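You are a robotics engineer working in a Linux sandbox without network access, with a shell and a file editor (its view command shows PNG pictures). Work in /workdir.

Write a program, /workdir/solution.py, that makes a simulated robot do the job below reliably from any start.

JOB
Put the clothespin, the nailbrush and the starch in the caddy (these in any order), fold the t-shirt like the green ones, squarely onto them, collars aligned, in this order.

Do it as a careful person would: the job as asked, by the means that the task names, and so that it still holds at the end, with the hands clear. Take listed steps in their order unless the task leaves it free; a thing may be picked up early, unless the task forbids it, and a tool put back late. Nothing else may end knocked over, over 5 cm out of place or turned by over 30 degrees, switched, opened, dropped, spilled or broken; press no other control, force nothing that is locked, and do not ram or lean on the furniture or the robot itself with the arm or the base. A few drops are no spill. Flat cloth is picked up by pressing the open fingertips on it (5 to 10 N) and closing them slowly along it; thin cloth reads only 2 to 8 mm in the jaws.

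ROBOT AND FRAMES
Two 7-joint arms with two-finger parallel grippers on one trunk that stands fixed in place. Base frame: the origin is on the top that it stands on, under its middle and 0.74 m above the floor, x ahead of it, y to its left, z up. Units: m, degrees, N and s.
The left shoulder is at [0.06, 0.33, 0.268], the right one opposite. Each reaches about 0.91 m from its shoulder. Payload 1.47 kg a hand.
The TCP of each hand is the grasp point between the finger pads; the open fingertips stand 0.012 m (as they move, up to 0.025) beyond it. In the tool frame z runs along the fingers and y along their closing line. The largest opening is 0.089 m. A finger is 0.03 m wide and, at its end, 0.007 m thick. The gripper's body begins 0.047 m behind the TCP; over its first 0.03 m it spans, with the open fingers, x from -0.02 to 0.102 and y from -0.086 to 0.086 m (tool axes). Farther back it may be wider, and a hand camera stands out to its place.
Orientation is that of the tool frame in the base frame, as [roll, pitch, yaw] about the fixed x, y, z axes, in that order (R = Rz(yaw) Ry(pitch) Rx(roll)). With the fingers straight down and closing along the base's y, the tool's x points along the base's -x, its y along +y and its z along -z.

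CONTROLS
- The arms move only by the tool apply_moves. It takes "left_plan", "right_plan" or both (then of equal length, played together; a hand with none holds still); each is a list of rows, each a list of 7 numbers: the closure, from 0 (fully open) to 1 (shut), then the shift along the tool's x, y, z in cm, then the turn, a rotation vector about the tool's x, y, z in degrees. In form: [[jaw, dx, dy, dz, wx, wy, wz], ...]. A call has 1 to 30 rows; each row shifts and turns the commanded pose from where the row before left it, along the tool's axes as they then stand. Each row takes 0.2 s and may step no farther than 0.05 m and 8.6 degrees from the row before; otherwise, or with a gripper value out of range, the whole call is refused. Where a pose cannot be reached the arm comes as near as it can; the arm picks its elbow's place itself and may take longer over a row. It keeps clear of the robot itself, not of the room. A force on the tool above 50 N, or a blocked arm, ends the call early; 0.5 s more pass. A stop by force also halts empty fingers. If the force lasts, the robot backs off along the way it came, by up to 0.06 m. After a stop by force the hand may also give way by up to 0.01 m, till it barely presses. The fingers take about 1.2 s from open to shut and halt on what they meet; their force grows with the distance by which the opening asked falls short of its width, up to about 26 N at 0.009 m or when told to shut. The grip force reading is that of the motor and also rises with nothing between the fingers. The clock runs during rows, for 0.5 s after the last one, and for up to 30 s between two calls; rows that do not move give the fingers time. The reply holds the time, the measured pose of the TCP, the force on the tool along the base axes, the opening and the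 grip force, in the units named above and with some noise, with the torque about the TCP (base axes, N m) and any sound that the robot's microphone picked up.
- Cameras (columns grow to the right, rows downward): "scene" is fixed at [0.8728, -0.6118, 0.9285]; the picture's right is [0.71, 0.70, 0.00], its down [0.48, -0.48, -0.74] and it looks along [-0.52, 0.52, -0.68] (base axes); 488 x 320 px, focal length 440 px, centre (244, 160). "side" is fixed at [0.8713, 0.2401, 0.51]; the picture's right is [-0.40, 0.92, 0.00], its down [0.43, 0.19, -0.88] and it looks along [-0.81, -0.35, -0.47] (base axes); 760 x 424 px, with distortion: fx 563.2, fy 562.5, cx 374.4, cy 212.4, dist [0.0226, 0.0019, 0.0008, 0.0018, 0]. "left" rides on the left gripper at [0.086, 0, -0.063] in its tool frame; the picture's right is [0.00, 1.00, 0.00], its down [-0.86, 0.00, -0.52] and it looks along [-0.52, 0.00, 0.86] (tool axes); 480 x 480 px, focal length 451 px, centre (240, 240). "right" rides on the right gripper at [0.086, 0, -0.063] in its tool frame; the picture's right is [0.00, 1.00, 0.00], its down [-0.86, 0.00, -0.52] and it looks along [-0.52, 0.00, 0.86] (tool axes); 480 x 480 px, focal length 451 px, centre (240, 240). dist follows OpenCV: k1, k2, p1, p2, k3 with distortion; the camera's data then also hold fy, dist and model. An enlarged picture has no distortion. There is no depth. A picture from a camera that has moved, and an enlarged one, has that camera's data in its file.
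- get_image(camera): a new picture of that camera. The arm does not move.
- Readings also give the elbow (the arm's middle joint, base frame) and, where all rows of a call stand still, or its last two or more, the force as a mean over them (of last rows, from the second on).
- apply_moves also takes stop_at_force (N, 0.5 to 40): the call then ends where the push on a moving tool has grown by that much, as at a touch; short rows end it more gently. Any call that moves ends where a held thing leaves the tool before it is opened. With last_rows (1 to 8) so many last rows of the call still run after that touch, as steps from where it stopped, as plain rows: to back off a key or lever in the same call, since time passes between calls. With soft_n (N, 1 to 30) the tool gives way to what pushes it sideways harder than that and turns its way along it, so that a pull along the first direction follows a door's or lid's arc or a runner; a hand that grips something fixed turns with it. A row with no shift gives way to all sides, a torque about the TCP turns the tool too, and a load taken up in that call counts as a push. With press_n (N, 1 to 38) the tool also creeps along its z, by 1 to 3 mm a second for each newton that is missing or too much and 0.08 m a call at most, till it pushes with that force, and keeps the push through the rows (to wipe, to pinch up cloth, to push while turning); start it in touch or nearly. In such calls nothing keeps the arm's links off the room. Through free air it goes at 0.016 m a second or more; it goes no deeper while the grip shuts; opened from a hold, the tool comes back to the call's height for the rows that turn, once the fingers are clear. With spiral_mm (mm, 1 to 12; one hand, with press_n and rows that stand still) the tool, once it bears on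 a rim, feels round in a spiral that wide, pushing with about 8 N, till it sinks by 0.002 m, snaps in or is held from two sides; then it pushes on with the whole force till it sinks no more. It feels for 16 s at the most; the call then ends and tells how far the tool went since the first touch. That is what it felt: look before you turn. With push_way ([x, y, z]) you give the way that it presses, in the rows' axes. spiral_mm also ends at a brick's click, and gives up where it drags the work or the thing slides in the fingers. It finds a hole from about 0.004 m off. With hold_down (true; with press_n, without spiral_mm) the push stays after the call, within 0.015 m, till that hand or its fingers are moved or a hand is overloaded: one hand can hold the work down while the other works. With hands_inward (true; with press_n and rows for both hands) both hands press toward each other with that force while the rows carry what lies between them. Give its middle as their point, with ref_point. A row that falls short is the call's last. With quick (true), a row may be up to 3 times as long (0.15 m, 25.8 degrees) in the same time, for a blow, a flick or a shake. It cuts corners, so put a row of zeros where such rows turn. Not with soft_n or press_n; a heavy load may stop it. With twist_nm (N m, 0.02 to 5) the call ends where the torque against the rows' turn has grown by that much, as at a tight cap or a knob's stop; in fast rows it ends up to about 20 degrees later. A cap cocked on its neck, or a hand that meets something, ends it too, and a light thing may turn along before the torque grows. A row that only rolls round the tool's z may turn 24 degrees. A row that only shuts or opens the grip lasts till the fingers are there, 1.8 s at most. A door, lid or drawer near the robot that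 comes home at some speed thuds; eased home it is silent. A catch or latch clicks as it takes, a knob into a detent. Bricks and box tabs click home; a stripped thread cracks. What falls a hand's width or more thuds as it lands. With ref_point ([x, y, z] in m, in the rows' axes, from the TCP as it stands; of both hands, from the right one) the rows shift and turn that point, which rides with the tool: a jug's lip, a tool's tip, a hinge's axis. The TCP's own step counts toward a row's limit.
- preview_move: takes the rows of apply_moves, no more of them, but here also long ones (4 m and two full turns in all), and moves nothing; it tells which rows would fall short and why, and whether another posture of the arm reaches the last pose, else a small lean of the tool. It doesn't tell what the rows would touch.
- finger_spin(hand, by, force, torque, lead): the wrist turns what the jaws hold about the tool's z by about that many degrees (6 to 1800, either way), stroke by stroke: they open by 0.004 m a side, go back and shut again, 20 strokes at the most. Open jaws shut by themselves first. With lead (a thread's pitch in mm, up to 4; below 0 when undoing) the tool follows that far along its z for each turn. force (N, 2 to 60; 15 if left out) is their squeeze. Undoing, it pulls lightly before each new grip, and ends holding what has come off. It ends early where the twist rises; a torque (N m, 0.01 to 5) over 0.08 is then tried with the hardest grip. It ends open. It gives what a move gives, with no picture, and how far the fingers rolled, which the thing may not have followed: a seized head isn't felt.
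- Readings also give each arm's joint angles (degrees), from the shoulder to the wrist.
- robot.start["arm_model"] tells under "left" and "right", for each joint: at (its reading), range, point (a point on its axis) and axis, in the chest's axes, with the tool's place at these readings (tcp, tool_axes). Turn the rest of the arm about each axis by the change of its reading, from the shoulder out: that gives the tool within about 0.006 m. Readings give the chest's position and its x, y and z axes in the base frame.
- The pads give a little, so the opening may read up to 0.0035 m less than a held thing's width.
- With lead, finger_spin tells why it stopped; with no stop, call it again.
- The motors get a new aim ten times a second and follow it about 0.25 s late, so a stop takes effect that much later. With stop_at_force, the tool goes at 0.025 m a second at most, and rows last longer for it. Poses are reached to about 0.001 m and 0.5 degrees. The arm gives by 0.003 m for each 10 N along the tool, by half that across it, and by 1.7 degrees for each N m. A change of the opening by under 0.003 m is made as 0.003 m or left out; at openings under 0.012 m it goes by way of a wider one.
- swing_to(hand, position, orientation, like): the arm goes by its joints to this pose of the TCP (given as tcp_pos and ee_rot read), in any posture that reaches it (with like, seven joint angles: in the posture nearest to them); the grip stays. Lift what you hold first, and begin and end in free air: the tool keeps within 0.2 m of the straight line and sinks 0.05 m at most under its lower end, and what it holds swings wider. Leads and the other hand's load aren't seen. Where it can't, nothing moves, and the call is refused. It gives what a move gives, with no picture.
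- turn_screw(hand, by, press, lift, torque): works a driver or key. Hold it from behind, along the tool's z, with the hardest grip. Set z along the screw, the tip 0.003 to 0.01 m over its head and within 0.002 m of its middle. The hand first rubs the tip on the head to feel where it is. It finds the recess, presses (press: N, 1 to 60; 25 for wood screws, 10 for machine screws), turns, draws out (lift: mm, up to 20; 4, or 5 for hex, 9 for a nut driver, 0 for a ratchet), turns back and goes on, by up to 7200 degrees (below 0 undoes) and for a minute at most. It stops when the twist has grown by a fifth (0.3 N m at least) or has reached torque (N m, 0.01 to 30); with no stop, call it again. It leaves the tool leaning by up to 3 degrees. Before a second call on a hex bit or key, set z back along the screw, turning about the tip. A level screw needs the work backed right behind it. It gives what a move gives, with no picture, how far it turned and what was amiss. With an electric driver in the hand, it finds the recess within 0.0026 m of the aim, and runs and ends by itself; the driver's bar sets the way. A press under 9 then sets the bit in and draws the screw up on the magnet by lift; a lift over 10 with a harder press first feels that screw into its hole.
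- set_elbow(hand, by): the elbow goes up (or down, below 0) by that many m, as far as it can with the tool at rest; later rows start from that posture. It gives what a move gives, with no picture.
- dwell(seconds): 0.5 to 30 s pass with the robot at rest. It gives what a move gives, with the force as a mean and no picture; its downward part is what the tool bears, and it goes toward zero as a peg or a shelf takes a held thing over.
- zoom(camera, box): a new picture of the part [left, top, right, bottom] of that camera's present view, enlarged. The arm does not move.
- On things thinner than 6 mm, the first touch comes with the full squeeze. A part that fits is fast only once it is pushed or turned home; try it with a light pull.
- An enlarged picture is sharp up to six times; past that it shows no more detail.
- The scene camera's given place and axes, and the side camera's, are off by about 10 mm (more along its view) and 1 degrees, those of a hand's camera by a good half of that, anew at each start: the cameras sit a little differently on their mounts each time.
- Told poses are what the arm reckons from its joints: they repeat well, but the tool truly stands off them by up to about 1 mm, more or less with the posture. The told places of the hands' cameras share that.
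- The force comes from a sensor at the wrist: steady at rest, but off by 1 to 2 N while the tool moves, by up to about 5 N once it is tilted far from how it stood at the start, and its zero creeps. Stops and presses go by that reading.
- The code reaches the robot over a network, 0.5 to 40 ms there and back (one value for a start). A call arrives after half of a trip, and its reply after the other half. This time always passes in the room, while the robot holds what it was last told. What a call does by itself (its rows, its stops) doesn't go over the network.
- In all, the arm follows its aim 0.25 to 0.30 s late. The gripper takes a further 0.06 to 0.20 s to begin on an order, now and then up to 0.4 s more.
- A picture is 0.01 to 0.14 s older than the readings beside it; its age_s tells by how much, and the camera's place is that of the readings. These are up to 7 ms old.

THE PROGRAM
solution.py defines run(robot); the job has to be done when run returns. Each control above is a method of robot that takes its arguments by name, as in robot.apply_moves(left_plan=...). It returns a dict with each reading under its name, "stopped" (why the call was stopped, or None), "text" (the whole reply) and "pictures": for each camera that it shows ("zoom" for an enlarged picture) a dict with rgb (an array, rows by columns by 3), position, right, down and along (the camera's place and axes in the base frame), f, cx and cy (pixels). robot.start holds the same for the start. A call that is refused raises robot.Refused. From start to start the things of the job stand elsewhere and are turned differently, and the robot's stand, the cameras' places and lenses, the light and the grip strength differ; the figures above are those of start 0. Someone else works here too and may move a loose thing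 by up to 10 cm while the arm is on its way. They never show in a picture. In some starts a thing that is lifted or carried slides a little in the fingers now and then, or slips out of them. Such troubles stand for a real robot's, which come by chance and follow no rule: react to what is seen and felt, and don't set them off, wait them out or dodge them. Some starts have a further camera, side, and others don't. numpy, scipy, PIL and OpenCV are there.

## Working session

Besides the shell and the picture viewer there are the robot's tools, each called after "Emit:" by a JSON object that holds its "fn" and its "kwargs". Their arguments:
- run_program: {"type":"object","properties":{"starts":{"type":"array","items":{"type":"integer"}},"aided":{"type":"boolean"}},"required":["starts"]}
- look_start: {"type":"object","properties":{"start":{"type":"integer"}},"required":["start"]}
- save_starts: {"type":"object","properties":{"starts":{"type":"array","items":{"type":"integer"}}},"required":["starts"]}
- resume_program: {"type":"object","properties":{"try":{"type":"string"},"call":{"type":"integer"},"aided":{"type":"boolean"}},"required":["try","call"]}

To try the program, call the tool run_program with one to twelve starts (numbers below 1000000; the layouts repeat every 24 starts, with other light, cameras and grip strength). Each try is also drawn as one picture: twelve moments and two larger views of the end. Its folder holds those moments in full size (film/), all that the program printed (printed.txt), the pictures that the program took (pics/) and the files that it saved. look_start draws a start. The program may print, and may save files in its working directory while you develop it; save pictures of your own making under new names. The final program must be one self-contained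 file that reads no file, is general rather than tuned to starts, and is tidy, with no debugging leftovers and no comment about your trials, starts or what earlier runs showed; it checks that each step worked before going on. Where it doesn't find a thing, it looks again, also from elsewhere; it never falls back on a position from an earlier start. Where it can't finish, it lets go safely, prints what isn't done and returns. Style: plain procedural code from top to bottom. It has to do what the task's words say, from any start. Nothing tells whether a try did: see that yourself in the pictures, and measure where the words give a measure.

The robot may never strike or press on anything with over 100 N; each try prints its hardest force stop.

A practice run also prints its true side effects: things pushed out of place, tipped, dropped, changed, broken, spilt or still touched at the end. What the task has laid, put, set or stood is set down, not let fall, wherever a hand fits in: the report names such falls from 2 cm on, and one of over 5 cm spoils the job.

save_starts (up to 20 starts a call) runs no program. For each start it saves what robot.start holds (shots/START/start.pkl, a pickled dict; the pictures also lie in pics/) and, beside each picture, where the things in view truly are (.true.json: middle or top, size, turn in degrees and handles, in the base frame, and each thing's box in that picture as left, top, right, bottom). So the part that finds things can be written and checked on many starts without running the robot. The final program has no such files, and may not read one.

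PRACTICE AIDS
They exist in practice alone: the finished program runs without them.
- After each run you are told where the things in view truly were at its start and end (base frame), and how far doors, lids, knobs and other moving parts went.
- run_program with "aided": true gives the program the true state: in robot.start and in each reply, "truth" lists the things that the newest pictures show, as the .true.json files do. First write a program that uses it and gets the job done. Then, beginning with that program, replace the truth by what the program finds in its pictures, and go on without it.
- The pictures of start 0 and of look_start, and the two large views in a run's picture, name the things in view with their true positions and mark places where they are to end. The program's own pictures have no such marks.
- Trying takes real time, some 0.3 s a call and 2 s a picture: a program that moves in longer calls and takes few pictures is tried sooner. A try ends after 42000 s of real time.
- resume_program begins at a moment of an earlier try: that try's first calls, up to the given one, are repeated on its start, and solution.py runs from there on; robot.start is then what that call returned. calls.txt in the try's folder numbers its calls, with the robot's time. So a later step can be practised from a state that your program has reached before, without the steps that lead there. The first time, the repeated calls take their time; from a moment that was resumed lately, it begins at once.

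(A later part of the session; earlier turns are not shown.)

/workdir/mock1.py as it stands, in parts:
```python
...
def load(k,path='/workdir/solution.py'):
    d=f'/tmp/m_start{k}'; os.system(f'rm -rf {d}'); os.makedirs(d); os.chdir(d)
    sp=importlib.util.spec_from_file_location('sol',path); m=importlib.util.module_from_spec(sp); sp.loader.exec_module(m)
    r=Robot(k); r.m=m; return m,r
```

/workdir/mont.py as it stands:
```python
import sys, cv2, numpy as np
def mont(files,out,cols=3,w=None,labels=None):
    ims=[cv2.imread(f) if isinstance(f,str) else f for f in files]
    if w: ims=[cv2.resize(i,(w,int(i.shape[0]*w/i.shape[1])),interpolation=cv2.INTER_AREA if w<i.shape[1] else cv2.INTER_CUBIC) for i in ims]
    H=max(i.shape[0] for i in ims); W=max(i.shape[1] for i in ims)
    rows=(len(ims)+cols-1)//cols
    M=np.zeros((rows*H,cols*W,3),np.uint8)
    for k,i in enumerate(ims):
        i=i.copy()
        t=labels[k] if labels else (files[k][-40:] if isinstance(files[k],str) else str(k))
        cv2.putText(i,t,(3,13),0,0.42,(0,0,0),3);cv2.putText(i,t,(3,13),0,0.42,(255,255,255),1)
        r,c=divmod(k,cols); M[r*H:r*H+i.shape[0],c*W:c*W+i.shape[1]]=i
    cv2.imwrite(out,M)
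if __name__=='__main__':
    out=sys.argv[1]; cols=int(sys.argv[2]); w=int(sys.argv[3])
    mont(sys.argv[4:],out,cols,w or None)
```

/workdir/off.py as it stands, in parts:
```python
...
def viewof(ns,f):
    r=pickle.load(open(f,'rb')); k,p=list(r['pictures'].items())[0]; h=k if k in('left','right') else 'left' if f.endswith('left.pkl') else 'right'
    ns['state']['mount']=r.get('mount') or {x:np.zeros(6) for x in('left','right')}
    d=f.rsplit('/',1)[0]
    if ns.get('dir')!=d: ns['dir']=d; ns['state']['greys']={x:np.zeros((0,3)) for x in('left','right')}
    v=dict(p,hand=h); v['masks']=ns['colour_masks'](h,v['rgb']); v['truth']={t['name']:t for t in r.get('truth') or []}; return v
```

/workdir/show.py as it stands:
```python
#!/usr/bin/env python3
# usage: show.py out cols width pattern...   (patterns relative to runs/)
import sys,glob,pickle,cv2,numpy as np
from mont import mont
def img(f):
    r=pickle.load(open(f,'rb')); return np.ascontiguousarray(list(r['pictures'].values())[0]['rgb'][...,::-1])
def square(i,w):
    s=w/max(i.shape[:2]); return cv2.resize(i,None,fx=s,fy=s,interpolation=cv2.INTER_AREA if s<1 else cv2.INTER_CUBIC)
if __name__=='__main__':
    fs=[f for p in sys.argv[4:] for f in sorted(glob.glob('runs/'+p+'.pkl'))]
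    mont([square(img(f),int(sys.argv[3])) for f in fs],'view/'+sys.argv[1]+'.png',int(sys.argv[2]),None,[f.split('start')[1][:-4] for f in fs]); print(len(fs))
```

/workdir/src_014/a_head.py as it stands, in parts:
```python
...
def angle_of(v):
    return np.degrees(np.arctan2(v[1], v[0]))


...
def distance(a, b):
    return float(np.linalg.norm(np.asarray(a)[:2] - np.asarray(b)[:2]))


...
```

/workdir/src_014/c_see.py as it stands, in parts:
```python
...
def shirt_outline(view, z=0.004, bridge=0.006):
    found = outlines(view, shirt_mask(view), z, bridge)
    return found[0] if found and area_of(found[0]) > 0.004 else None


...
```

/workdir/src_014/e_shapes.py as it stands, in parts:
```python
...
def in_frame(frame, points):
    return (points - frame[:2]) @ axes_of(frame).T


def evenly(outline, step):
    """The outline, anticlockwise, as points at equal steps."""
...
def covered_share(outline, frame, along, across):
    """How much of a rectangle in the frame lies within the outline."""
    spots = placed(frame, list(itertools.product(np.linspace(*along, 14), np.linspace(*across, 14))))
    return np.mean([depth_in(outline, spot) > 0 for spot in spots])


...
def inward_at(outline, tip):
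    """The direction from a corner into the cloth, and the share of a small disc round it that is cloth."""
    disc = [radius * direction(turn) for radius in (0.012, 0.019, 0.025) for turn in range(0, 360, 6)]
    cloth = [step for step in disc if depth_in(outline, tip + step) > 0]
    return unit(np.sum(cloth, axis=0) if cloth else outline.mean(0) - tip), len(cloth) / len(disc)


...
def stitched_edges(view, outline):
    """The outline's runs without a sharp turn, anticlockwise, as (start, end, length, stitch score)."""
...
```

View /workdir/view/a.png

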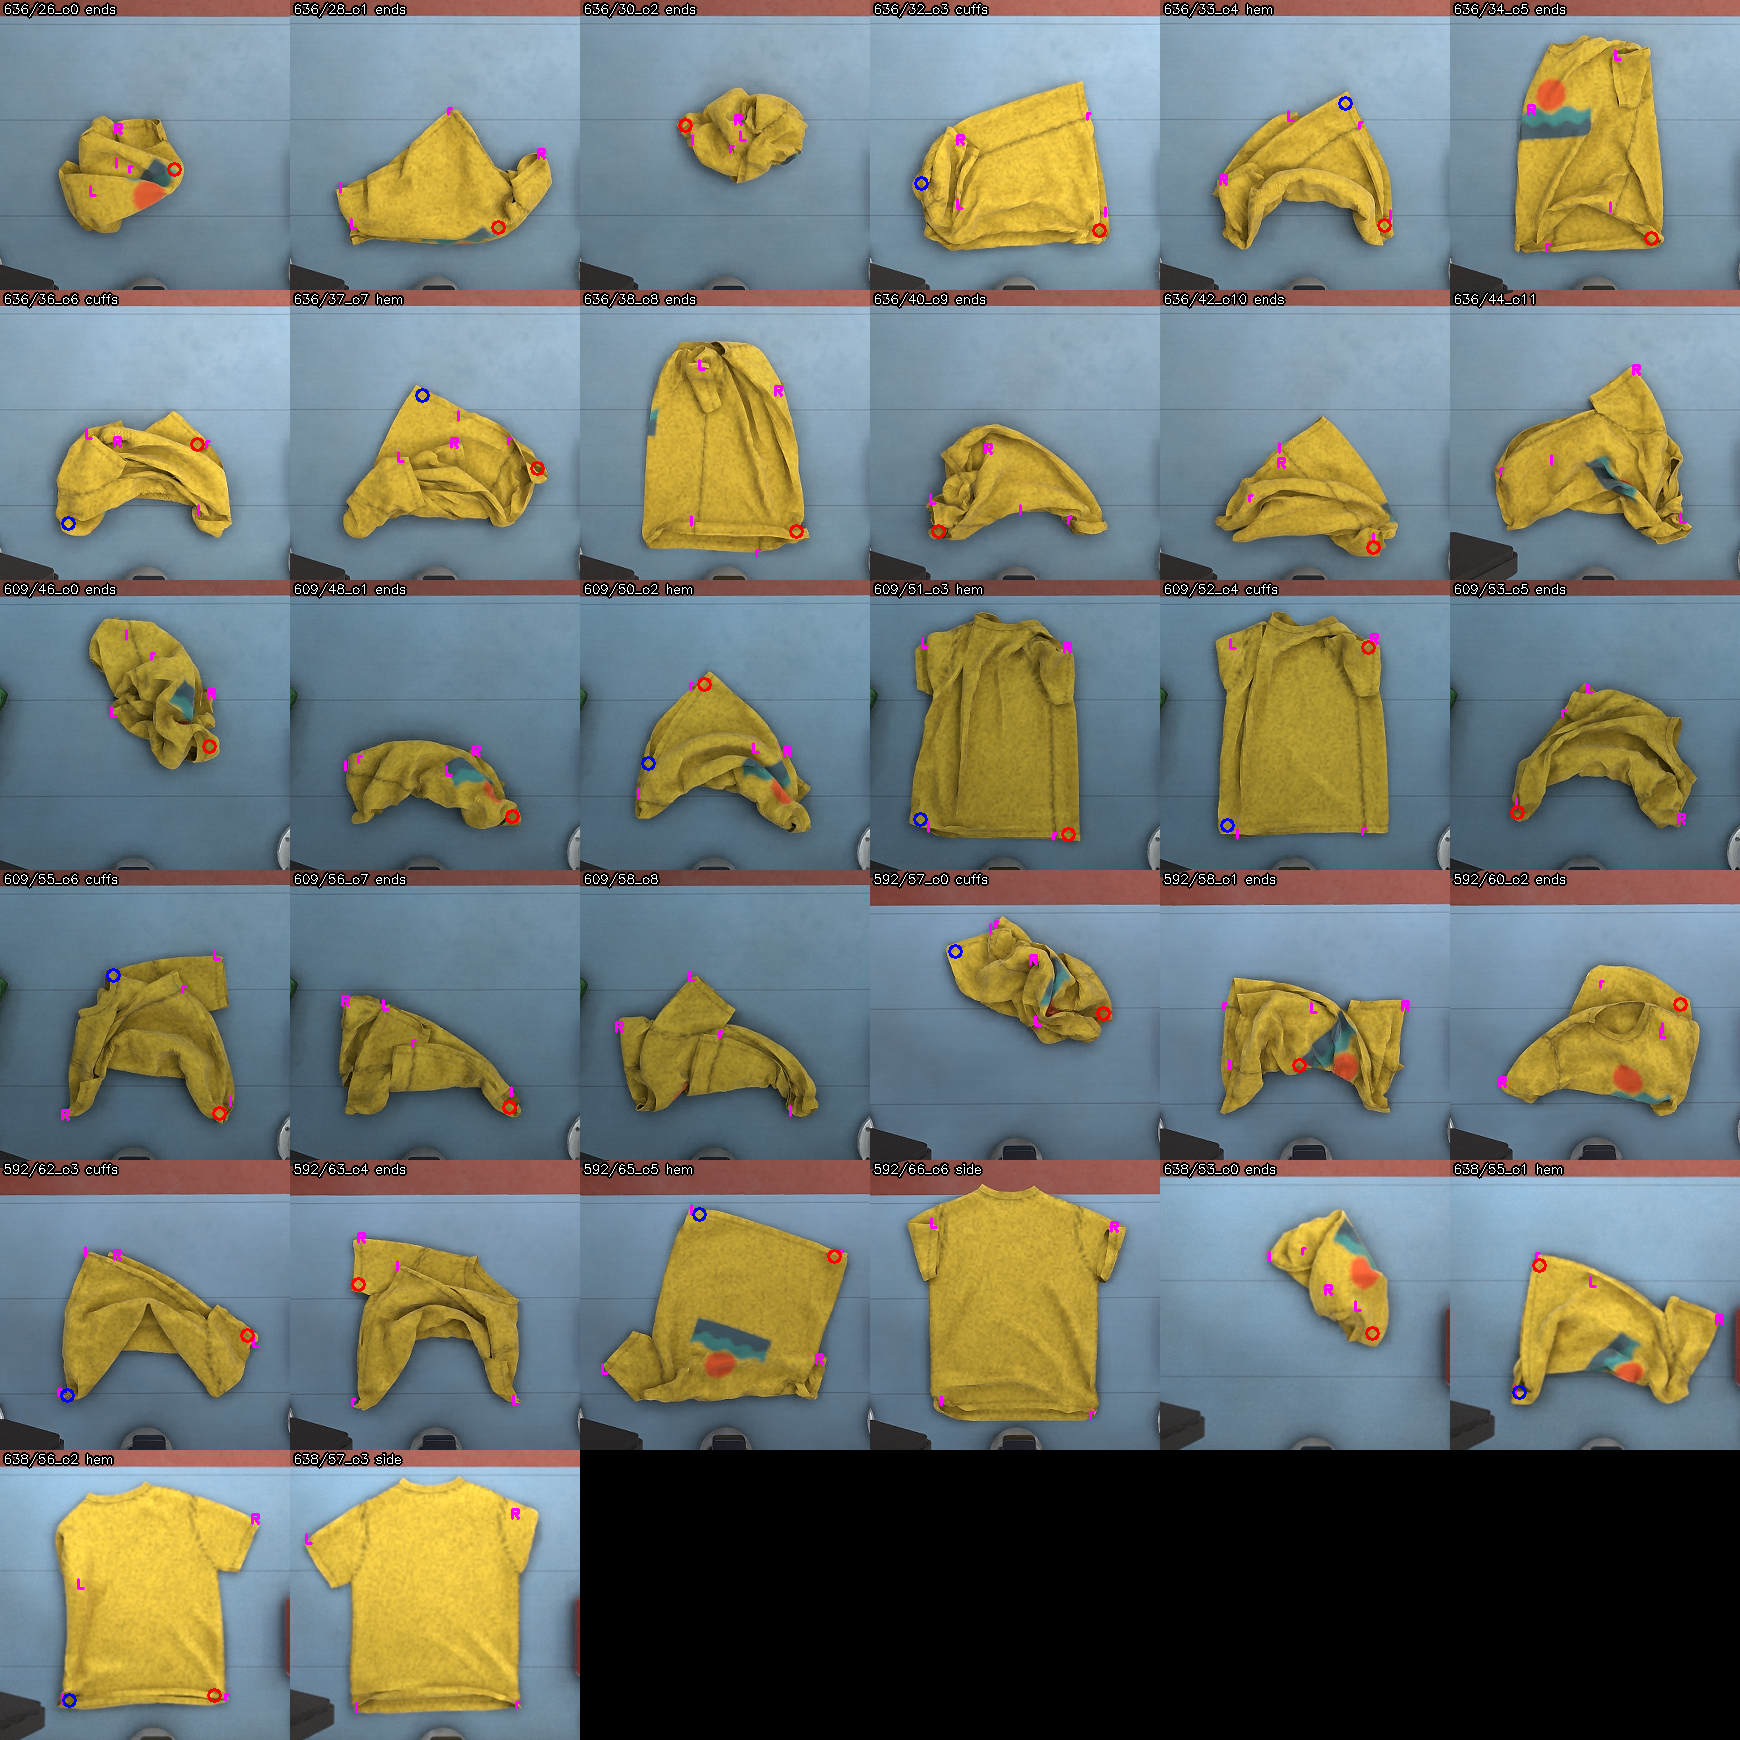

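```bash
cd /workdir; cat > tcuff2.py <<'E'
from tends import *
import pickle
R=[]
for d in sorted(glob.glob('runs/01[234]_*')+glob.glob('runs/009_*')):
    for g in sorted(glob.glob(d+'/0[1-4]_*left.pkl')): viewof(ns,g)
    for f in sorted(glob.glob(d+'/*_o[0-9]*_left.pkl')):
        v=viewof(ns,f); o=shirt_outline(v); t=v['truth'].get('yellow t-shirt')
        if o is None or not t: continue
        C=np.array(t['own_corners'])[:,:2]; P=evenly(o,.002)
        for a,b,l,s in stitched_edges(v,o):
            if l<.125 and s>.025:
                fr,w=np.append(a,angle_of(b-a)),distance(a,b); h=[covered_share(o,fr,(x,x+.015),(.015,.035)) for x in(-.027,w+.012)]
                i,j=[np.linalg.norm(P-p,axis=1).argmin() for p in(a,b)]; run=P[np.arange(i,j+len(P)*(j<i)+1)%len(P)]; q=in_frame(fr,run)[:,1]
                dc=min(distance(p,c) for p in(a,b) for c in C[2:]); dh=min(distance(p,c) for p in(a,b) for c in C[:2]); dn=distance((a+b)/2,t['neck'])
                R.append((f,a,b,l,s,h,q.min(),q.max(),[inward_at(o,p)[1] for p in(a,b)],dc,dh,dn,covered_share(o,fr,(.015,w-.015),(.01,.06))))
pickle.dump(R,open('/tmp/cuffs.pkl','wb'))
print(len(R))
for r in R:
    if '_o0' in r[0] and int(r[0].split('/')[-1][:2])<42: continue
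    if sum(r[5])<1.3 and r[4]>.03: print(r[0][5:-9].ljust(22),'T' if r[9]<.025 else '-','l %3d s %.3f h %.1f %.1f bow %3d %3d sh %.2f %.2f dc %3d dh %3d dn %3d body %.2f'%(r[3]*1000,r[4],*r[5],r[6]*1000,r[7]*1000,*r[8],r[9]*1000,r[10]*1000,r[11]*1000,r[12]))
E
time python3 tcuff2.py > /tmp/c.txt; wc -l /tmp/c.txt; grep -v '_o2 ' /tmp/c.txt | head -120
```

```text
159 /tmp/c.txt
361
009_start308/28_o1     T l  77 s 0.049 h 0.0 1.0 bow  -2   4 sh 0.23 0.36 dc  19 dh 207 dn 240 body 0.97
009_start314/28_o1     T l  90 s 0.053 h 0.0 0.1 bow  -2   0 sh 0.32 0.34 dc  12 dh 121 dn 261 body 1.00
009_start314/32_o3     - l  81 s 0.048 h 1.0 0.1 bow  -7   0 sh 0.61 0.33 dc 140 dh 139 dn   7 body 1.00
009_start314/32_o3     T l  91 s 0.073 h 0.0 0.1 bow  -3   0 sh 0.32 0.34 dc   9 dh 110 dn 247 body 1.00
009_start348/32_o3     T l  98 s 0.092 h 0.0 0.9 bow  -3   0 sh 0.31 0.35 dc   8 dh  65 dn 238 body 1.00
009_start360/28_o1     - l 123 s 0.091 h 1.0 0.0 bow  -3   0 sh 0.49 0.33 dc 272 dh   1 dn 306 body 1.00
009_start360/28_o1     T l  88 s 0.053 h 0.3 0.0 bow  -5   0 sh 0.33 0.26 dc   9 dh 270 dn  97 body 0.98
009_start360/28_o1     T l  79 s 0.078 h 0.1 0.0 bow  -1   0 sh 0.36 0.26 dc   9 dh 279 dn  99 body 0.99
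009_start399/28_o1     T l  93 s 0.064 h 0.0 0.1 bow  -3   0 sh 0.31 0.31 dc  12 dh 129 dn 261 body 1.00
009_start399/33_o3     T l  83 s 0.051 h 0.0 0.1 bow   0   1 sh 0.34 0.34 dc  14 dh 220 dn 260 body 1.00
009_start399/33_o3     T l  95 s 0.075 h 0.0 0.0 bow  -4   0 sh 0.33 0.32 dc   3 dh 217 dn 260 body 1.00
009_start399/33_o3     T l  86 s 0.074 h 0.1 0.0 bow   0   1 sh 0.33 0.33 dc  11 dh 217 dn 262 body 1.00
009_start478/28_o1     T l  91 s 0.069 h 0.0 0.2 bow  -2   0 sh 0.31 0.32 dc  13 dh 116 dn 261 body 1.00
009_start491/28_o1     - l 111 s 0.086 h 0.0 1.0 bow  -2   0 sh 0.29 0.48 dc 204 dh   3 dn 279 body 1.00
009_start491/28_o1     T l  75 s 0.056 h 1.0 0.0 bow  -1   9 sh 0.36 0.18 dc   2 dh 246 dn 135 body 0.70
009_start508/28_o1     - l 107 s 0.102 h 0.0 1.0 bow  -3   0 sh 0.29 0.50 dc 261 dh   3 dn 229 body 1.00
009_start549/28_o1     - l  77 s 0.062 h 1.0 0.3 bow  -4   0 sh 0.48 0.35 dc 193 dh  19 dn 344 body 0.99
009_start575/28_o1     - l  71 s 0.065 h 0.0 0.1 bow  -2   0 sh 0.31 0.33 dc  25 dh 189 dn 223 body 1.00
009_start575/28_o1     - l 124 s 0.083 h 0.0 1.0 bow  -2   1 sh 0.32 0.44 dc 312 dh  11 dn 377 body 1.00
009_start575/28_o1     T l  73 s 0.053 h 0.0 1.0 bow  -4   2 sh 0.21 0.53 dc  24 dh 257 dn 221 body 0.74
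012_start101/46_o0     T l  82 s 0.069 h 0.1 1.0 bow  -4   0 sh 0.36 0.62 dc  17 dh  78 dn 161 body 1.00
012_start101/46_o0     - l  74 s 0.055 h 0.6 0.1 bow  -8   0 sh 0.44 0.36 dc  64 dh 116 dn  57 body 1.00
012_start101/48_o1     T l  91 s 0.068 h 0.0 0.2 bow  -1   0 sh 0.30 0.33 dc  10 dh  93 dn 250 body 1.00
012_start101/48_o1     T l  78 s 0.031 h 0.0 0.4 bow  -1   8 sh 0.26 0.31 dc  10 dh 254 dn 225 body 0.97
012_start177/28_o1     - l  89 s 0.094 h 0.0 1.0 bow  -3   2 sh 0.30 0.79 dc  31 dh 113 dn 196 body 1.00
012_start204/28_o1     - l 121 s 0.094 h 1.0 0.0 bow  -2   0 sh 0.49 0.33 dc 269 dh   3 dn 293 body 1.00
012_start204/28_o1     T l  78 s 0.063 h 0.0 1.0 bow  -5   4 sh 0.24 0.39 dc  16 dh 208 dn 235 body 0.93
012_start256/30_o1     - l 124 s 0.110 h 1.0 0.0 bow  -2   0 sh 0.48 0.33 dc 275 dh   4 dn 329 body 1.00
012_start285/28_o1     T l  94 s 0.071 h 0.9 0.2 bow   0   8 sh 0.38 0.33 dc  11 dh   4 dn 159 body 1.00
012_start312/28_o1     - l  97 s 0.037 h 1.0 0.0 bow  -3   0 sh 0.49 0.30 dc  88 dh   3 dn 234 body 1.00
012_start312/28_o1     - l  74 s 0.098 h 0.0 1.0 bow  -2   0 sh 0.30 0.50 dc 183 dh   3 dn 229 body 1.00
012_start50/30_o1      - l  84 s 0.087 h 0.0 1.0 bow  -2   0 sh 0.28 0.49 dc 194 dh   3 dn 260 body 1.00
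012_start75/27_o1      - l 123 s 0.073 h 1.0 0.1 bow  -4   0 sh 0.48 0.39 dc 250 dh   8 dn 230 body 1.00
013_start107/28_o1     T l  77 s 0.070 h 0.0 0.1 bow  -1   0 sh 0.32 0.32 dc  16 dh 180 dn 251 body 1.00
013_start107/32_o3     T l  89 s 0.087 h 0.0 0.2 bow  -2   2 sh 0.30 0.29 dc  10 dh  77 dn 265 body 1.00
013_start133/28_o1     - l  97 s 0.030 h 1.0 0.0 bow  -3   0 sh 0.49 0.31 dc 283 dh   1 dn 338 body 1.00
013_start133/28_o1     T l  86 s 0.065 h 0.0 1.0 bow  -4   2 sh 0.24 0.53 dc  14 dh 196 dn 241 body 1.00
013_start133/28_o1     T l  74 s 0.059 h 0.0 1.0 bow   0   6 sh 0.29 0.53 dc  14 dh 196 dn 244 body 1.00
013_start158/28_o1     - l  74 s 0.110 h 0.0 1.0 bow  -2   0 sh 0.29 0.50 dc 200 dh   5 dn 265 body 1.00
013_start158/28_o1     - l 123 s 0.097 h 1.0 0.0 bow  -2   0 sh 0.48 0.33 dc 218 dh   6 dn 215 body 1.00
013_start210/28_o1     - l 118 s 0.099 h 1.0 0.0 bow  -2   0 sh 0.49 0.34 dc 273 dh   2 dn 263 body 1.00
013_start235/34_o3     T l  88 s 0.088 h 1.0 0.0 bow   0   1 sh 0.36 0.29 dc  12 dh 198 dn 223 body 1.00
013_start235/35_o4     T l  86 s 0.083 h 1.0 0.0 bow   0   2 sh 0.36 0.29 dc  13 dh 200 dn 224 body 1.00
013_start235/36_o5     T l  87 s 0.085 h 1.0 0.0 bow   0   1 sh 0.36 0.29 dc  13 dh 199 dn 224 body 1.00
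013_start28/32_o1      - l 121 s 0.070 h 1.0 0.0 bow  -3   0 sh 0.48 0.32 dc 271 dh   2 dn 321 body 1.00
013_start28/32_o1      T l  78 s 0.058 h 0.0 1.0 bow  -4   3 sh 0.22 0.42 dc  15 dh 205 dn 237 body 0.97
013_start286/28_o1     T l 122 s 0.038 h 1.0 0.0 bow  -8   2 sh 0.60 0.16 dc   2 dh 218 dn 125 body 0.71
013_start286/28_o1     T l  77 s 0.051 h 1.0 0.0 bow  -2   4 sh 0.41 0.16 dc   2 dh 260 dn 141 body 0.64
013_start356/28_o1     - l  84 s 0.076 h 0.0 1.0 bow  -2   0 sh 0.30 0.50 dc 192 dh   2 dn 232 body 1.00
013_start356/31_o3     T l  73 s 0.039 h 0.9 0.0 bow  -4   3 sh 0.38 0.35 dc   6 dh 210 dn 189 body 1.00
013_start356/33_o4     T l  95 s 0.062 h 0.1 0.0 bow  -3   0 sh 0.34 0.32 dc   8 dh 122 dn 263 body 1.00
013_start82/30_o1      T l  82 s 0.082 h 0.4 0.0 bow  -4   3 sh 0.27 0.32 dc   5 dh 254 dn 142 body 1.00
014_start581/53_o1     T l  81 s 0.064 h 0.0 0.6 bow  -3   1 sh 0.31 0.31 dc   4 dh 271 dn 111 body 1.00
014_start581/66_o3     - l 123 s 0.062 h 0.0 1.0 bow -13   0 sh 0.32 0.44 dc  28 dh 214 dn  55 body 1.00
014_start581/66_o3     - l 124 s 0.058 h 0.0 1.0 bow  -6   0 sh 0.29 0.48 dc 295 dh   4 dn 331 body 0.98
014_start592/37_o1     - l 124 s 0.104 h 1.0 0.0 bow  -3   0 sh 0.49 0.36 dc 265 dh   0 dn 267 body 1.00
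014_start592/57_o0     - l  87 s 0.093 h 1.0 0.0 bow  -3   0 sh 0.58 0.31 dc  94 dh   7 dn 283 body 1.00
014_start592/58_o1     - l  98 s 0.781 h 0.0 1.0 bow  -6   0 sh 0.33 0.47 dc  46 dh 127 dn 219 body 1.00
014_start592/62_o3     - l 117 s 0.094 h 0.0 1.0 bow  -4   0 sh 0.30 0.45 dc  49 dh   3 dn 294 body 1.00
014_start592/62_o3     T l  79 s 0.049 h 0.0 1.0 bow  -1   0 sh 0.31 0.43 dc  12 dh 276 dn  48 body 1.00
014_start592/62_o3     T l  93 s 0.052 h 0.0 1.0 bow  -3   0 sh 0.31 0.42 dc  12 dh 262 dn  46 body 1.00
014_start592/63_o4     T l  90 s 0.096 h 0.0 0.3 bow  -1   1 sh 0.29 0.31 dc  12 dh  96 dn 265 body 1.00
014_start592/63_o4     - l  90 s 0.051 h 1.0 0.1 bow  -1   0 sh 0.48 0.49 dc 209 dh   9 dn 309 body 0.97
014_start592/65_o5     T l  78 s 0.100 h 0.4 0.0 bow   0   0 sh 0.34 0.34 dc  11 dh 254 dn 128 body 1.00
014_start592/65_o5     T l  88 s 0.097 h 0.3 0.0 bow  -6   0 sh 0.34 0.34 dc   1 dh 254 dn 126 body 1.00
014_start603/27_o1     - l  83 s 0.098 h 0.0 1.0 bow  -1   0 sh 0.31 0.48 dc  89 dh  14 dn 305 body 1.00
014_start603/27_o1     - l  86 s 0.089 h 1.0 0.0 bow  -1   1 sh 0.47 0.29 dc 271 dh   9 dn 312 body 0.93
014_start603/32_o4     T l  88 s 0.092 h 0.1 0.0 bow  -4   0 sh 0.31 0.28 dc  12 dh  94 dn 256 body 1.00
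014_start609/28_o1     - l  76 s 0.081 h 1.0 0.0 bow  -2   0 sh 0.48 0.32 dc 288 dh   1 dn 300 body 1.00
014_start609/52_o4     T l  94 s 0.069 h 1.0 0.0 bow  -6   0 sh 0.54 0.36 dc   6 dh 261 dn 179 body 1.00
014_start609/55_o6     - l  72 s 0.108 h 0.0 1.0 bow  -7   0 sh 0.32 0.47 dc 241 dh  32 dn 320 body 0.98
014_start621/28_o1     - l 121 s 0.098 h 1.0 0.0 bow  -3   0 sh 0.48 0.34 dc 277 dh   0 dn 327 body 1.00
014_start621/28_o1     T l  81 s 0.065 h 0.0 1.0 bow  -4   2 sh 0.21 0.37 dc  17 dh 194 dn 243 body 0.95
014_start636/32_o3     - l 105 s 0.089 h 0.1 1.0 bow  -2   0 sh 0.39 0.48 dc 270 dh  40 dn 267 body 1.00
014_start636/33_o4     - l 123 s 0.100 h 0.2 1.0 bow  -4   0 sh 0.34 0.47 dc 203 dh  33 dn 292 body 1.00
014_start636/36_o6     - l  76 s 0.064 h 1.0 0.0 bow  -1   0 sh 0.48 0.32 dc 121 dh  12 dn 226 body 1.00
014_start636/42_o10    - l 108 s 0.041 h 0.0 1.0 bow  -1   2 sh 0.30 0.47 dc  25 dh  12 dn 149 body 1.00
014_start636/44_o11    - l 119 s 0.057 h 0.8 0.0 bow  -8   0 sh 0.42 0.31 dc 317 dh  14 dn 311 body 1.00
014_start638/33_o1     - l 118 s 0.065 h 1.0 0.0 bow  -2   0 sh 0.49 0.31 dc 270 dh   2 dn 293 body 1.00
014_start638/33_o1     T l  82 s 0.033 h 1.0 0.0 bow  -9   0 sh 0.59 0.23 dc  16 dh 248 dn 117 body 0.96
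014_start638/55_o1     T l  87 s 0.107 h 0.0 0.2 bow  -3   1 sh 0.36 0.31 dc   8 dh 265 dn 124 body 1.00
014_start638/55_o1     - l 110 s 0.081 h 0.0 1.0 bow  -5   0 sh 0.33 0.48 dc 112 dh   2 dn 321 body 1.00
014_start638/57_o3     T l  92 s 0.066 h 0.0 0.2 bow  -4   0 sh 0.35 0.33 dc   8 dh 235 dn 257 body 1.00
014_start638/57_o3     T l  83 s 0.074 h 0.2 0.2 bow  -2   0 sh 0.39 0.33 dc  15 dh 235 dn 259 body 1.00
014_start655/30_o1     T l  83 s 0.053 h 0.0 0.1 bow  -2   0 sh 0.32 0.32 dc  15 dh 178 dn 245 body 1.00
014_start655/30_o1     - l 120 s 0.096 h 0.5 0.0 bow -10   0 sh 0.46 0.32 dc 275 dh  11 dn 361 body 1.00
014_start655/30_o1     - l  82 s 0.088 h 1.0 0.0 bow   0   1 sh 0.46 0.32 dc 310 dh  39 dn 373 body 1.00
014_start659/30_o1     T l  93 s 0.048 h 0.0 0.1 bow  -2   0 sh 0.31 0.32 dc  11 dh 117 dn 258 body 1.00
014_start659/32_o3     T l  89 s 0.068 h 0.0 0.2 bow   0   2 sh 0.31 0.33 dc  15 dh 246 dn 261 body 1.00
014_start668/28_o1     T l  95 s 0.071 h 0.0 0.0 bow  -2   0 sh 0.30 0.31 dc  12 dh 113 dn 262 body 1.00
014_start668/30_o3     T l  99 s 0.081 h 0.0 0.1 bow  -4   1 sh 0.29 0.33 dc   8 dh 240 dn 217 body 1.00
014_start668/30_o3     - l  76 s 0.566 h 0.0 1.0 bow  -6   0 sh 0.27 0.53 dc 347 dh  16 dn 426 body 1.00
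014_start668/30_o3     - l 101 s 0.260 h 1.0 0.0 bow   0   1 sh 0.48 0.37 dc 353 dh  14 dn 436 body 1.00
real	0m9.844s
user	0m9.763s
sys	0m0.187s
```

```bash
cd /workdir; grep -E '^corner|\[cross\]' runs/014_start592/log.txt | head -12 | cut -c1-330; grep -h '^room' runs/01[234]_*/log.txt | sort | uniq | cut -c1-80; grep -h -E '\[cross\] rows 3 ' runs/01[34]_*/log.txt | grep -o 'l \[0.0[^]]*\]\| r \[0.0[^]]*\]' | sort | uniq | head -30
```

```text
corner [0.011 0.036]
corner [ 0.006 -0.059]
  [cross] rows 1 t 277.0 real 16 l [0.073, 0.022, 0.121] [236, -8, -12] F[0.3, 0.0, 0.2] o0.0411 g1.7 e-0.11 
  [cross] rows 1 t 282.2 real 17 r [0.075, -0.074, 0.122] [132, -10, 11] F[-0.4, 0.1, 0.5] o0.0336 g0.0 e-0.15 
  [cross] rows 3 t 283.8 real 15 l [0.074, 0.022, 0.046] [236, -8, -12] F[0.3, 0.1, 0.0] o0.0336 g0.0 e-0.06 r [0.075, -0.073, 0.011] [132, -10, 11] F[-0.7, 0.0, 0.7] o0.0336 g0.1 e0.01  left hand out of reach, approached as far as the arm can: row 3 (row 3: the arm would meet the robot's body; short by 0.034 m and 0.0 degrees)
  [cross] rows 2 t 284.8 real 22 r [0.075, -0.073, 0.141] [132, -10, 12] F[-0.9, 0.5, 0.8] o0.0336 g0.1 e-0.08 
  [cross] rows 1 t 290.2 real 15 r [0.4, -0.45, 0.22] [240, 0, 0] F[-0.4, 0.2, 0.5] o0.0888 g0.1 e-0.01 
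  [cross] rows 1 t 291.0 real 2 l [0.075, 0.021, 0.14] [236, -8, -13] F[0.6, -0.4, 0.2] o0.0339 g0.0 e-0.12 
  [cross] rows 1 t 296.5 real 15 l [0.321, 0.058, 0.54] [90, 0, -31] F[0.1, 0.3, 0.0] o0.0888 g0.0 e0.01 
corner [0.013 0.036]
corner [ 0.009 -0.059]
  [cross] rows 1 t 301.5 real 16 l [0.077, 0.022, 0.123] [235, -8, -12] F[0.1, 0.1, 0.2] o0.0339 g0.1 e-0.11 
room [ 0.08  -0.     0.001] [ 0.038 -0.178]
room [ 0.08  -0.015 -7.542] [-0.  0.] [ 0.187 -0.484] {'name': 'caddy', 'centre'
room [ 0.083 -0.021 -4.231] [-0.  0.]
room [ 0.094 -0.05  -0.904] [-0.075 -0.264]
room [ 0.095 -0.022 -0.019] [-0.01  -0.049]
room [ 0.098 -0.022 -0.276] [-0.01  -0.049] [ 0.235 -0.336] {'name': 'caddy', 'c
room [0.08  0.    0.046] [ 0.039 -0.177]
room [0.08  0.015 7.939] [ 0.036 -0.122] [ 0.187 -0.185] {'name': 'caddy', 'cent
room [0.08  0.015 7.944] [ 0.037 -0.114] [ 0.187 -0.185] {'name': 'caddy', 'cent
room [0.08  0.015 8.164] [ 0.035 -0.113] [ 0.188 -0.186] {'name': 'caddy', 'cent
room [0.095 0.001 0.012] [-0.01  -0.126]
room [0.095 0.002 0.013] [-0.012 -0.174]
room [0.096 0.001 0.013] [-0.01  -0.125]
room [0.096 0.015 0.055] [-0.011 -0.178]
room [0.096 0.015 0.597] [-0.011 -0.177] [ 0.234 -0.135] {'name': 'caddy', 'cent
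room [0.096 0.025 0.056] [-0.126 -0.062]
room [0.097 0.001 0.013] [-0.01  -0.125]
room [0.097 0.015 0.579] [-0.011 -0.179] [ 0.235 -0.135] {'name': 'caddy', 'cent
room [0.097 0.016 0.054] [-0.011 -0.178]
room [0.097 0.016 0.055] [-0.01  -0.177]
room [0.097 0.026 0.055] [-0.124 -0.062]
room [0.098 0.014 0.573] [-0.011 -0.178] [ 0.235 -0.136] {'name': 'caddy', 'cent
room [0.098 0.015 0.053] [-0.011 -0.179]
room [0.098 0.015 0.054] [-0.011 -0.178]
room [0.098 0.015 0.054] [-0.013 -0.179]
room [0.098 0.015 0.593] [-0.012 -0.18 ] [ 0.236 -0.134] {'name': 'caddy', 'cent
room [0.098 0.016 0.055] [-0.012 -0.177]
room [0.098 0.038 0.066] [-0.065 -0.166]
room [0.099 0.001 0.122] [ 0.001 -0.135] [ 0.235 -0.234] {'name': 'caddy', 'cent
room [0.099 0.015 0.052] [-0.012 -0.18 ]
room [0.099 0.031 0.056] [-0.056 -0.104]
room [0.144 0.001 0.004] [-0.06  -0.116]
room [0.144 0.002 0.006] [-0.121 -0.2  ]
room [0.144 0.014 0.309] [-0.032 -0.202] [ 0.348 -0.127] {'name': 'caddy', 'cent
room [0.145 0.002 0.082] [-0.104 -0.21 ] [ 0.361 -0.126] {'name': 'caddy', 'cent
room [0.147 0.001 0.003] [-0.058 -0.115]
 r [0.075, -0.073, 0.011]
 r [0.076, -0.053, 0.007]
 r [0.076, -0.055, 0.012]
 r [0.077, -0.069, 0.007]
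 r [0.077, -0.072, 0.012]
 r [0.078, -0.074, 0.007]
 r [0.078, -0.074, 0.011]
 r [0.079, -0.032, 0.007]
 r [0.08, -0.034, 0.012]
 r [0.08, -0.041, 0.007]
 r [0.08, -0.045, 0.011]
 r [0.08, -0.077, 0.011]
 r [0.081, -0.0, 0.008]
 r [0.081, -0.004, 0.012]
 r [0.082, -0.021, 0.007]
 r [0.082, -0.022, 0.007]
 r [0.082, -0.025, 0.013]
 r [0.083, -0.023, 0.011]
 r [0.083, -0.03, 0.007]
 r [0.084, -0.026, 0.007]
 r [0.084, -0.033, 0.011]
 r [0.085, -0.029, 0.011]
 r [0.085, -0.046, 0.007]
 r [0.086, -0.034, 0.007]
 r [0.086, -0.036, 0.012]
 r [0.086, -0.05, 0.012]
 r [0.087, -0.018, 0.007]
 r [0.087, -0.047, 0.005]
 r [0.088, -0.02, 0.012]
 r [0.088, -0.033, 0.007]
```

```bash
cd /workdir; ls runs/013_start235 | head -60 | tr '\n' ' '; ls runs/013_start235/film; grep -E '^(room|pile|flat|slid)' runs/013_start235/log.txt | cut -c1-200; python3 - <<'E'
import pickle,numpy as np
P=pickle.load(open('/workdir/places.pkl','rb'))
for k in range(24):
    try: print(k,np.round(P[k]['table'],2).tolist(),np.round(P[k]['pf'],2))
    except Exception as e: print(k,e)
E
./show.py a 3 520 '013_start235/0[1-4]*' '013_start235/*o0_left*' '013_start235/*o1_left*'
```

```text
01_survey_left.pkl 02_survey_right.pkl 03_survey_left.pkl 04_survey_right.pkl 05_survey_left.pkl 06_survey_right.pkl 07_survey_left.pkl 08_survey_right.pkl 09_survey_left.pkl 10_survey_right.pkl 11_survey_left.pkl 12_survey_left.pkl 13_survey_left.pkl 14_survey_left.pkl 15_items_right.pkl 16_items_right.pkl 17_items_right.pkl 18_items_right.pkl 19_items_right.pkl 20_items_right.pkl 21_items_right.pkl 22_items_right.pkl 23_items_right.pkl 24_items_right.pkl 25_items_right.pkl 26_items_right.pkl 27_items_right.pkl 28_room_right.pkl 29_o0_left.pkl 30_o1_left.pkl 31_ends1_left.pkl 32_o2_left.pkl 33_ends2_left.pkl 34_o3_left.pkl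 35_o4_left.pkl 36_o5_left.pkl 37_ends5_left.pkl 38_o6_left.pkl calls.txt film film.png log.txt pics printed.txt solution.py 00_0s.png
01_20s.png
02_45s.png
03_63s.png
04_85s.png
05_101s.png
06_131s.png
07_155s.png
08_197s.png
09_234s.png
10_293s.png
11_335s.png
pile [-4.90000e-02  5.24000e-01  2.36563e+02] [-0.109  0.433] 0.002 {'name': 'folded green t-shirt', 'centre': [-0.111, 0.431, 0.01], 'size': [0.189, 0.229, 0.021], 'yaw': 144.0, 'tilt': 0, 'foot_top_
room [ 0.094 -0.05  -0.904] [-0.075 -0.264]
slid [ 0.256 -0.405] [ 0.255 -0.404] {'name': 'caddy', 'centre': [0.332, -0.141, 0.021], 'size': [0.135, 0.15, 0.042], 'yaw': 135.0, 'tilt': 0, 'foot_top_z': [0.0, 0.042]}
flat [ 3.0000e-02  1.2800e-01 -5.7305e+01] work [ 0.094 -0.05  -0.904] gap 0.0374 body 0.17 collar 0.0 shoulders 0.0 None
flat [  0.113   0.128 -25.27 ] work [ 0.094 -0.05  -0.904] gap 0.0405 body 0.18 collar 0.45 shoulders 0.0 None
flat [ 0.099 -0.034 -5.655] work [ 0.094 -0.05  -0.904] gap 0.0465 body 0.42 collar 0.0 shoulders 0.0 None
flat [ 0.13  -0.029 -5.804] work [ 0.094 -0.05  -0.904] gap 0.0422 body 0.57 collar 0.0 shoulders 0.0 None
flat [ 0.128 -0.031 -4.983] work [ 0.094 -0.05  -0.904] gap 0.0421 body 0.59 collar 0.0 shoulders 0.0 None
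flat [ 0.129 -0.03  -5.556] work [ 0.094 -0.05  -0.904] gap 0.042 body 0.59 collar 0.0 shoulders 0.0 None
flat [0.007 0.035 2.743] work [ 0.094 -0.05  -0.904] gap 0.0319 body 0.16 collar 0.79 shoulders 0.0 [0.42259252 0.04248125]
0 [[0.47999998927116394, 0.8399999737739563], [0.07999999821186066, 0.8399999737739563], [-0.029999999329447746, 0.7599999904632568], [-0.10000000149011612, 0.2199999988079071], [-0.07000000029802322, -0.41999998688697815], [0.03999999910593033, -0.44999998807907104], [0.3499999940395355, -0.44999998807907104], [0.47999998927116394, -0.44999998807907104], [0.49000000953674316, 0.4300000071525574]] [  0.29   0.52 184.54]
1 [[0.49000000953674316, 0.8399999737739563], [0.07999999821186066, 0.8399999737739563], [-0.029999999329447746, 0.75], [-0.07000000029802322, 0.20999999344348907], [-0.09000000357627869, -0.44999998807907104], [0.05000000074505806, -0.44999998807907104], [0.49000000953674316, -0.44999998807907104], [0.5, -0.4399999976158142], [0.5, 0.18000000715255737]] [  0.43   0.45 172.03]
2 [[0.5400000214576721, -0.4000000059604645], [0.5400000214576721, -0.38999998569488525], [0.5299999713897705, 0.8199999928474426], [0.10999999940395355, 0.8199999928474426], [0.03999999910593033, 0.6499999761581421], [-0.10000000149011612, -0.25999999046325684], [0.07999999821186066, -0.4000000059604645], [0.28999999165534973, -0.4000000059604645]] [  0.32   0.58 161.6 ]
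3 [[0.47999998927116394, 0.550000011920929], [-0.029999999329447746, 0.550000011920929], [-0.11999999731779099, 0.20000000298023224], [-0.10999999940395355, -0.5799999833106995], [0.05000000074505806, -0.7400000095367432], [0.49000000953674316, -0.7400000095367432], [0.49000000953674316, -0.25]] [  0.4    0.32 203.34]
4 [[0.5299999713897705, -0.4000000059604645], [0.5400000214576721, -0.38999998569488525], [0.5299999713897705, 0.8199999928474426], [0.10000000149011612, 0.8199999928474426], [0.03999999910593033, 0.6200000047683716], [0.0, 0.4300000071525574], [-0.10000000149011612, -0.25999999046325684], [0.07999999821186066, -0.4000000059604645]] [  0.31   0.5  170.27]
5 [[0.5299999713897705, 0.8799999952316284], [0.009999999776482582, 0.8799999952316284], [-0.14000000059604645, 0.18000000715255737], [-0.029999999329447746, -0.30000001192092896], [0.07000000029802322, -0.4000000059604645], [0.07999999821186066, -0.4099999964237213], [0.5400000214576721, -0.4000000059604645], [0.5400000214576721, 0.3799999952316284]] [  0.31   0.59 201.05]
6 [[0.550000011920929, 0.8799999952316284], [0.07000000029802322, 0.8799999952316284], [-0.029999999329447746, 0.7300000190734863], [-0.10000000149011612, 0.2199999988079071], [-0.019999999552965164, -0.27000001072883606], [0.07000000029802322, -0.38999998569488525], [0.09000000357627869, -0.4000000059604645], [0.5400000214576721, -0.4000000059604645]] [  0.35   0.63 180.2 ]
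7 [[0.5299999713897705, -0.3799999952316284], [0.5400000214576721, -0.07000000029802322], [0.5400000214576721, 0.3700000047683716], [0.5299999713897705, 0.8799999952316284], [0.019999999552965164, 0.8799999952316284], [-0.029999999329447746, 0.6700000166893005], [-0.14000000059604645, 0.1899999976158142], [-0.029999999329447746, -0.25], [0.019999999552965164, -0.38999998569488525]] [  0.46   0.49 174.84]
8 8
9 [[0.5299999713897705, 0.6899999976158142], [-0.029999999329447746, 0.699999988079071], [-0.17000000178813934, 0.15000000596046448], [-0.10999999940395355, -0.5699999928474426], [-0.10000000149011612, -0.5899999737739563], [0.5299999713897705, -0.5799999833106995], [0.5400000214576721, 0.3799999952316284]] [  0.39   0.29 150.05]
10 [[0.5299999713897705, 0.8199999928474426], [0.09000000357627869, 0.8199999928474426], [0.03999999910593033, 0.6200000047683716], [-0.10000000149011612, -0.25999999046325684], [0.05999999865889549, -0.38999998569488525], [0.18000000715255737, -0.4000000059604645], [0.5299999713897705, -0.4000000059604645], [0.5299999713897705, 0.25999999046325684]] [  0.44   0.58 195.93]
11 [[0.5299999713897705, -0.4000000059604645], [0.5400000214576721, -0.30000001192092896], [0.5299999713897705, 0.8799999952316284], [0.019999999552965164, 0.8799999952316284], [-0.12999999523162842, 0.1899999976158142], [-0.029999999329447746, -0.30000001192092896], [0.07000000029802322, -0.4000000059604645]] [  0.41   0.56 147.94]
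12 [[0.5400000214576721, 0.7799999713897705], [0.07999999821186066, 0.7799999713897705], [-0.029999999329447746, 0.6899999976158142], [-0.10000000149011612, 0.20000000298023224], [-0.03999999910593033, -0.38999998569488525], [-0.009999999776482582, -0.5], [0.5299999713897705, -0.5], [0.550000011920929, -0.05999999865889549], [0.550000011920929, 0.36000001430511475]] [  0.34   0.54 181.68]
13 13
14 [[0.5299999713897705, -0.4000000059604645], [0.5400000214576721, 0.8199999928474426], [0.05000000074505806, 0.8199999928474426], [-0.10999999940395355, -0.25999999046325684], [0.05999999865889549, -0.4000000059604645], [0.18000000715255737, -0.4099999964237213]] [  0.31   0.56 167.95]
15 [[0.5400000214576721, 0.8399999737739563], [0.03999999910593033, 0.8399999737739563], [-0.029999999329447746, 0.7099999785423279], [-0.12999999523162842, 0.18000000715255737], [-0.029999999329447746, -0.38999998569488525], [0.03999999910593033, -0.4399999976158142], [0.5899999737739563, -0.4300000071525574], [0.5899999737739563, -0.3499999940395355], [0.5899999737739563, 0.7099999785423279]] [  0.53   0.54 186.61]
16 [[0.47999998927116394, -0.46000000834465027], [0.49000000953674316, -0.44999998807907104], [0.49000000953674316, 0.8399999737739563], [0.05000000074505806, 0.8399999737739563], [-0.029999999329447746, 0.699999988079071], [-0.11999999731779099, 0.20000000298023224], [-0.09000000357627869, -0.4399999976158142], [0.03999999910593033, -0.46000000834465027]] [  0.4    0.65 206.94]
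17 [[0.5299999713897705, -0.4000000059604645], [0.5299999713897705, -0.38999998569488525], [0.5400000214576721, -0.10000000149011612], [0.5299999713897705, 0.8199999928474426], [0.11999999731779099, 0.8199999928474426], [0.03999999910593033, 0.6700000166893005], [-0.10999999940395355, -0.25], [0.07000000029802322, -0.4000000059604645]] [  0.34   0.5  157.39]
18 18
19 [[0.33000001311302185, -0.5], [0.6299999952316284, -0.20000000298023224], [0.6399999856948853, -0.029999999329447746], [0.019999999552965164, 0.6000000238418579], [-0.029999999329447746, 0.6399999856948853], [-0.03999999910593033, 0.6200000047683716], [-0.029999999329447746, -0.28999999165534973], [0.03999999910593033, -0.4699999988079071], [0.05000000074505806, -0.49000000953674316]] [-2.00e-02  5.50e-01  2.25e+02]
20 [[0.6000000238418579, 0.8199999928474426], [0.11999999731779099, 0.8199999928474426], [0.03999999910593033, 0.6800000071525574], [-0.10000000149011612, -0.25], [0.05999999865889549, -0.4399999976158142], [0.5799999833106995, -0.4399999976158142]] [  0.49   0.56 155.87]
21 [[0.5899999737739563, 0.8199999928474426], [0.10000000149011612, 0.8199999928474426], [0.03999999910593033, 0.6600000262260437], [-0.10000000149011612, -0.25], [0.05000000074505806, -0.4399999976158142], [0.5699999928474426, -0.4399999976158142], [0.5899999737739563, -0.05999999865889549], [0.5899999737739563, 0.4399999976158142]] [  0.44   0.47 196.51]
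22 [[0.5299999713897705, -0.4399999976158142], [0.5400000214576721, -0.15000000596046448], [0.5299999713897705, 0.4699999988079071], [0.5199999809265137, 0.8199999928474426], [0.07000000029802322, 0.8199999928474426], [-0.10000000149011612, -0.25999999046325684], [0.05000000074505806, -0.4399999976158142]] [  0.36   0.57 205.56]
23 [[0.5400000214576721, 0.800000011920929], [0.10999999940395355, 0.800000011920929], [0.03999999910593033, 0.6499999761581421], [-0.10999999940395355, -0.25], [0.05999999865889549, -0.49000000953674316], [0.5199999809265137, -0.5], [0.5400000214576721, -0.49000000953674316], [0.5400000214576721, 0.18000000715255737]] [  0.38   0.52 183.84]
6
```

View /workdir/view/a.png

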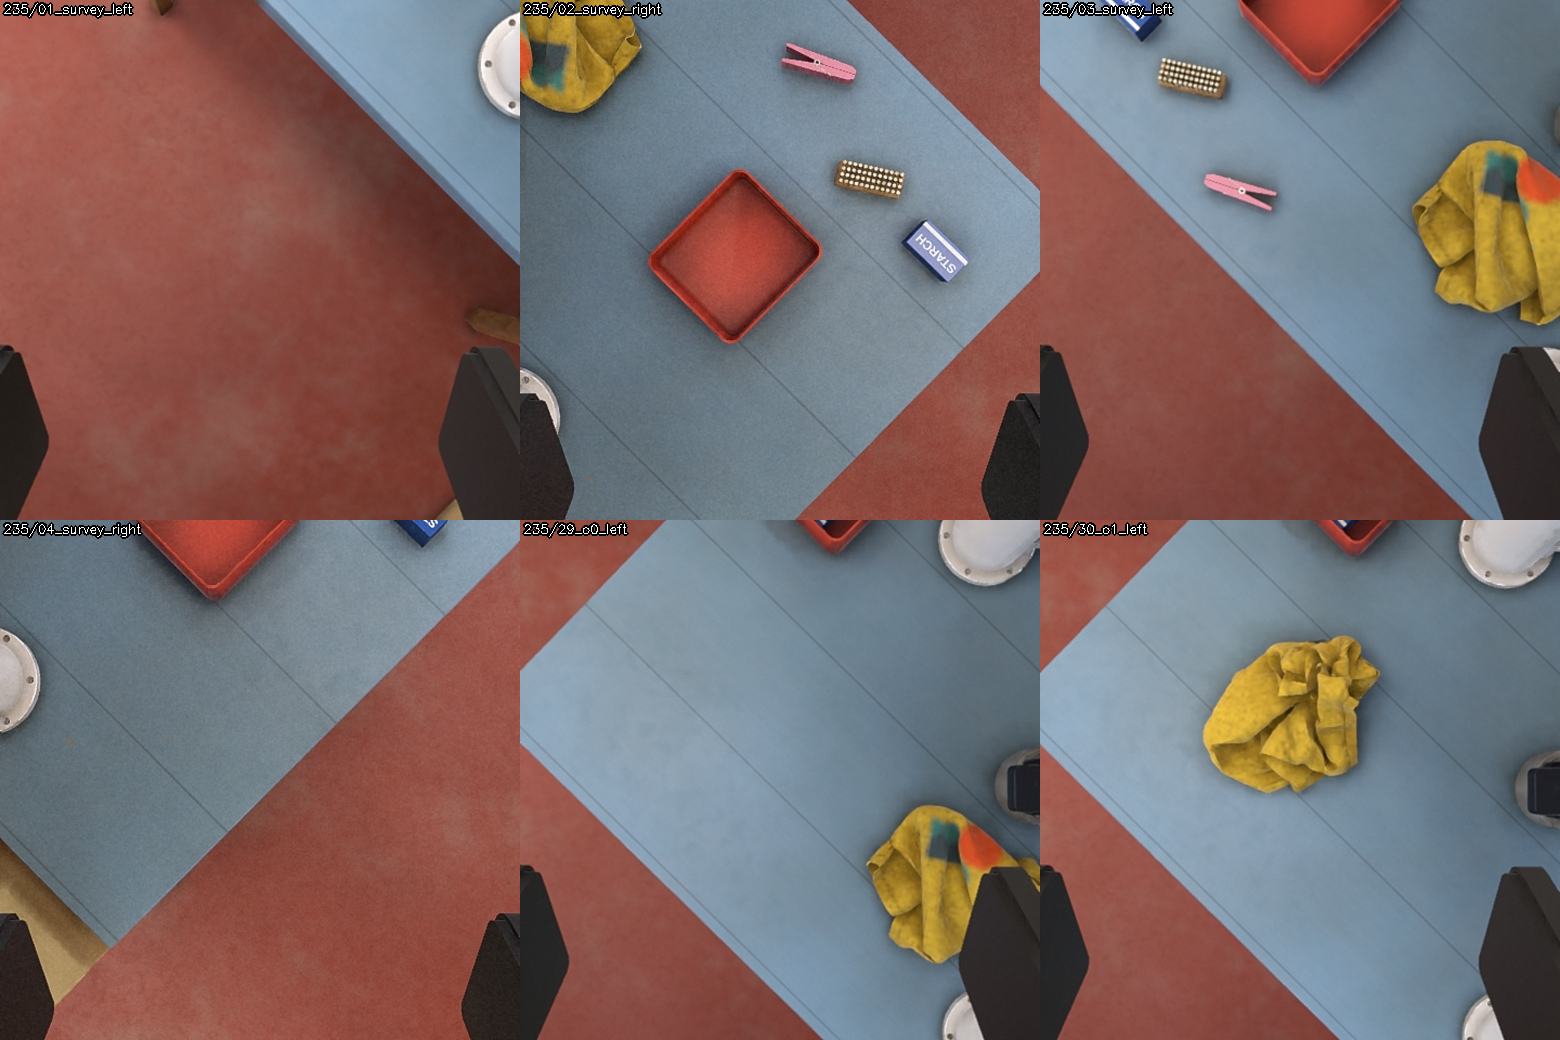

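Emit:
{"fn": "look_start", "kwargs": {"start": 19}}

```text
time_s: 0.0
left_tcp_pos: [0.3637, 0.1452, 0.3548]
left_ee_rot: [180.0, 0.0, -180.0]
left_ft_force: [0.0, 0.0, 0.0]
left_wrist_torque: [0.0, 0.0, 0.0]
left_opening: 0.0889
left_gripper_force: 0.0
left_joint angles: [61.6, -26.2, -23.2, 118.9, -10.0, 85.5, -138.5]
left_elbow: [0.037, 0.415, 0.5519]
right_tcp_pos: [0.4116, -0.2116, 0.2691]
right_ee_rot: [-180.0, 0.0, 180.0]
right_ft_force: [0.0, 0.0, 0.0]
right_wrist_torque: [0.0, 0.0, 0.0]
right_opening: 0.0889
right_gripper_force: 0.0
right_joint angles: [61.0, -26.1, -36.0, 130.1, -15.7, 72.2, -147.2]
right_elbow: [0.0429, -0.4241, 0.5502]
chest position: [-0.0001, -0.0001, 0.2681]
chest axes: [[1.0, 0.0, 0.0], [0.0, 1.0, 0.0], [0.0, 0.0, 1.0]]
pictures: runs/015_start19/pics/000_scene.png, runs/015_start19/pics/000_right.png, runs/015_start19/pics/000_left.png, runs/015_start19/pics/000_side.png
```

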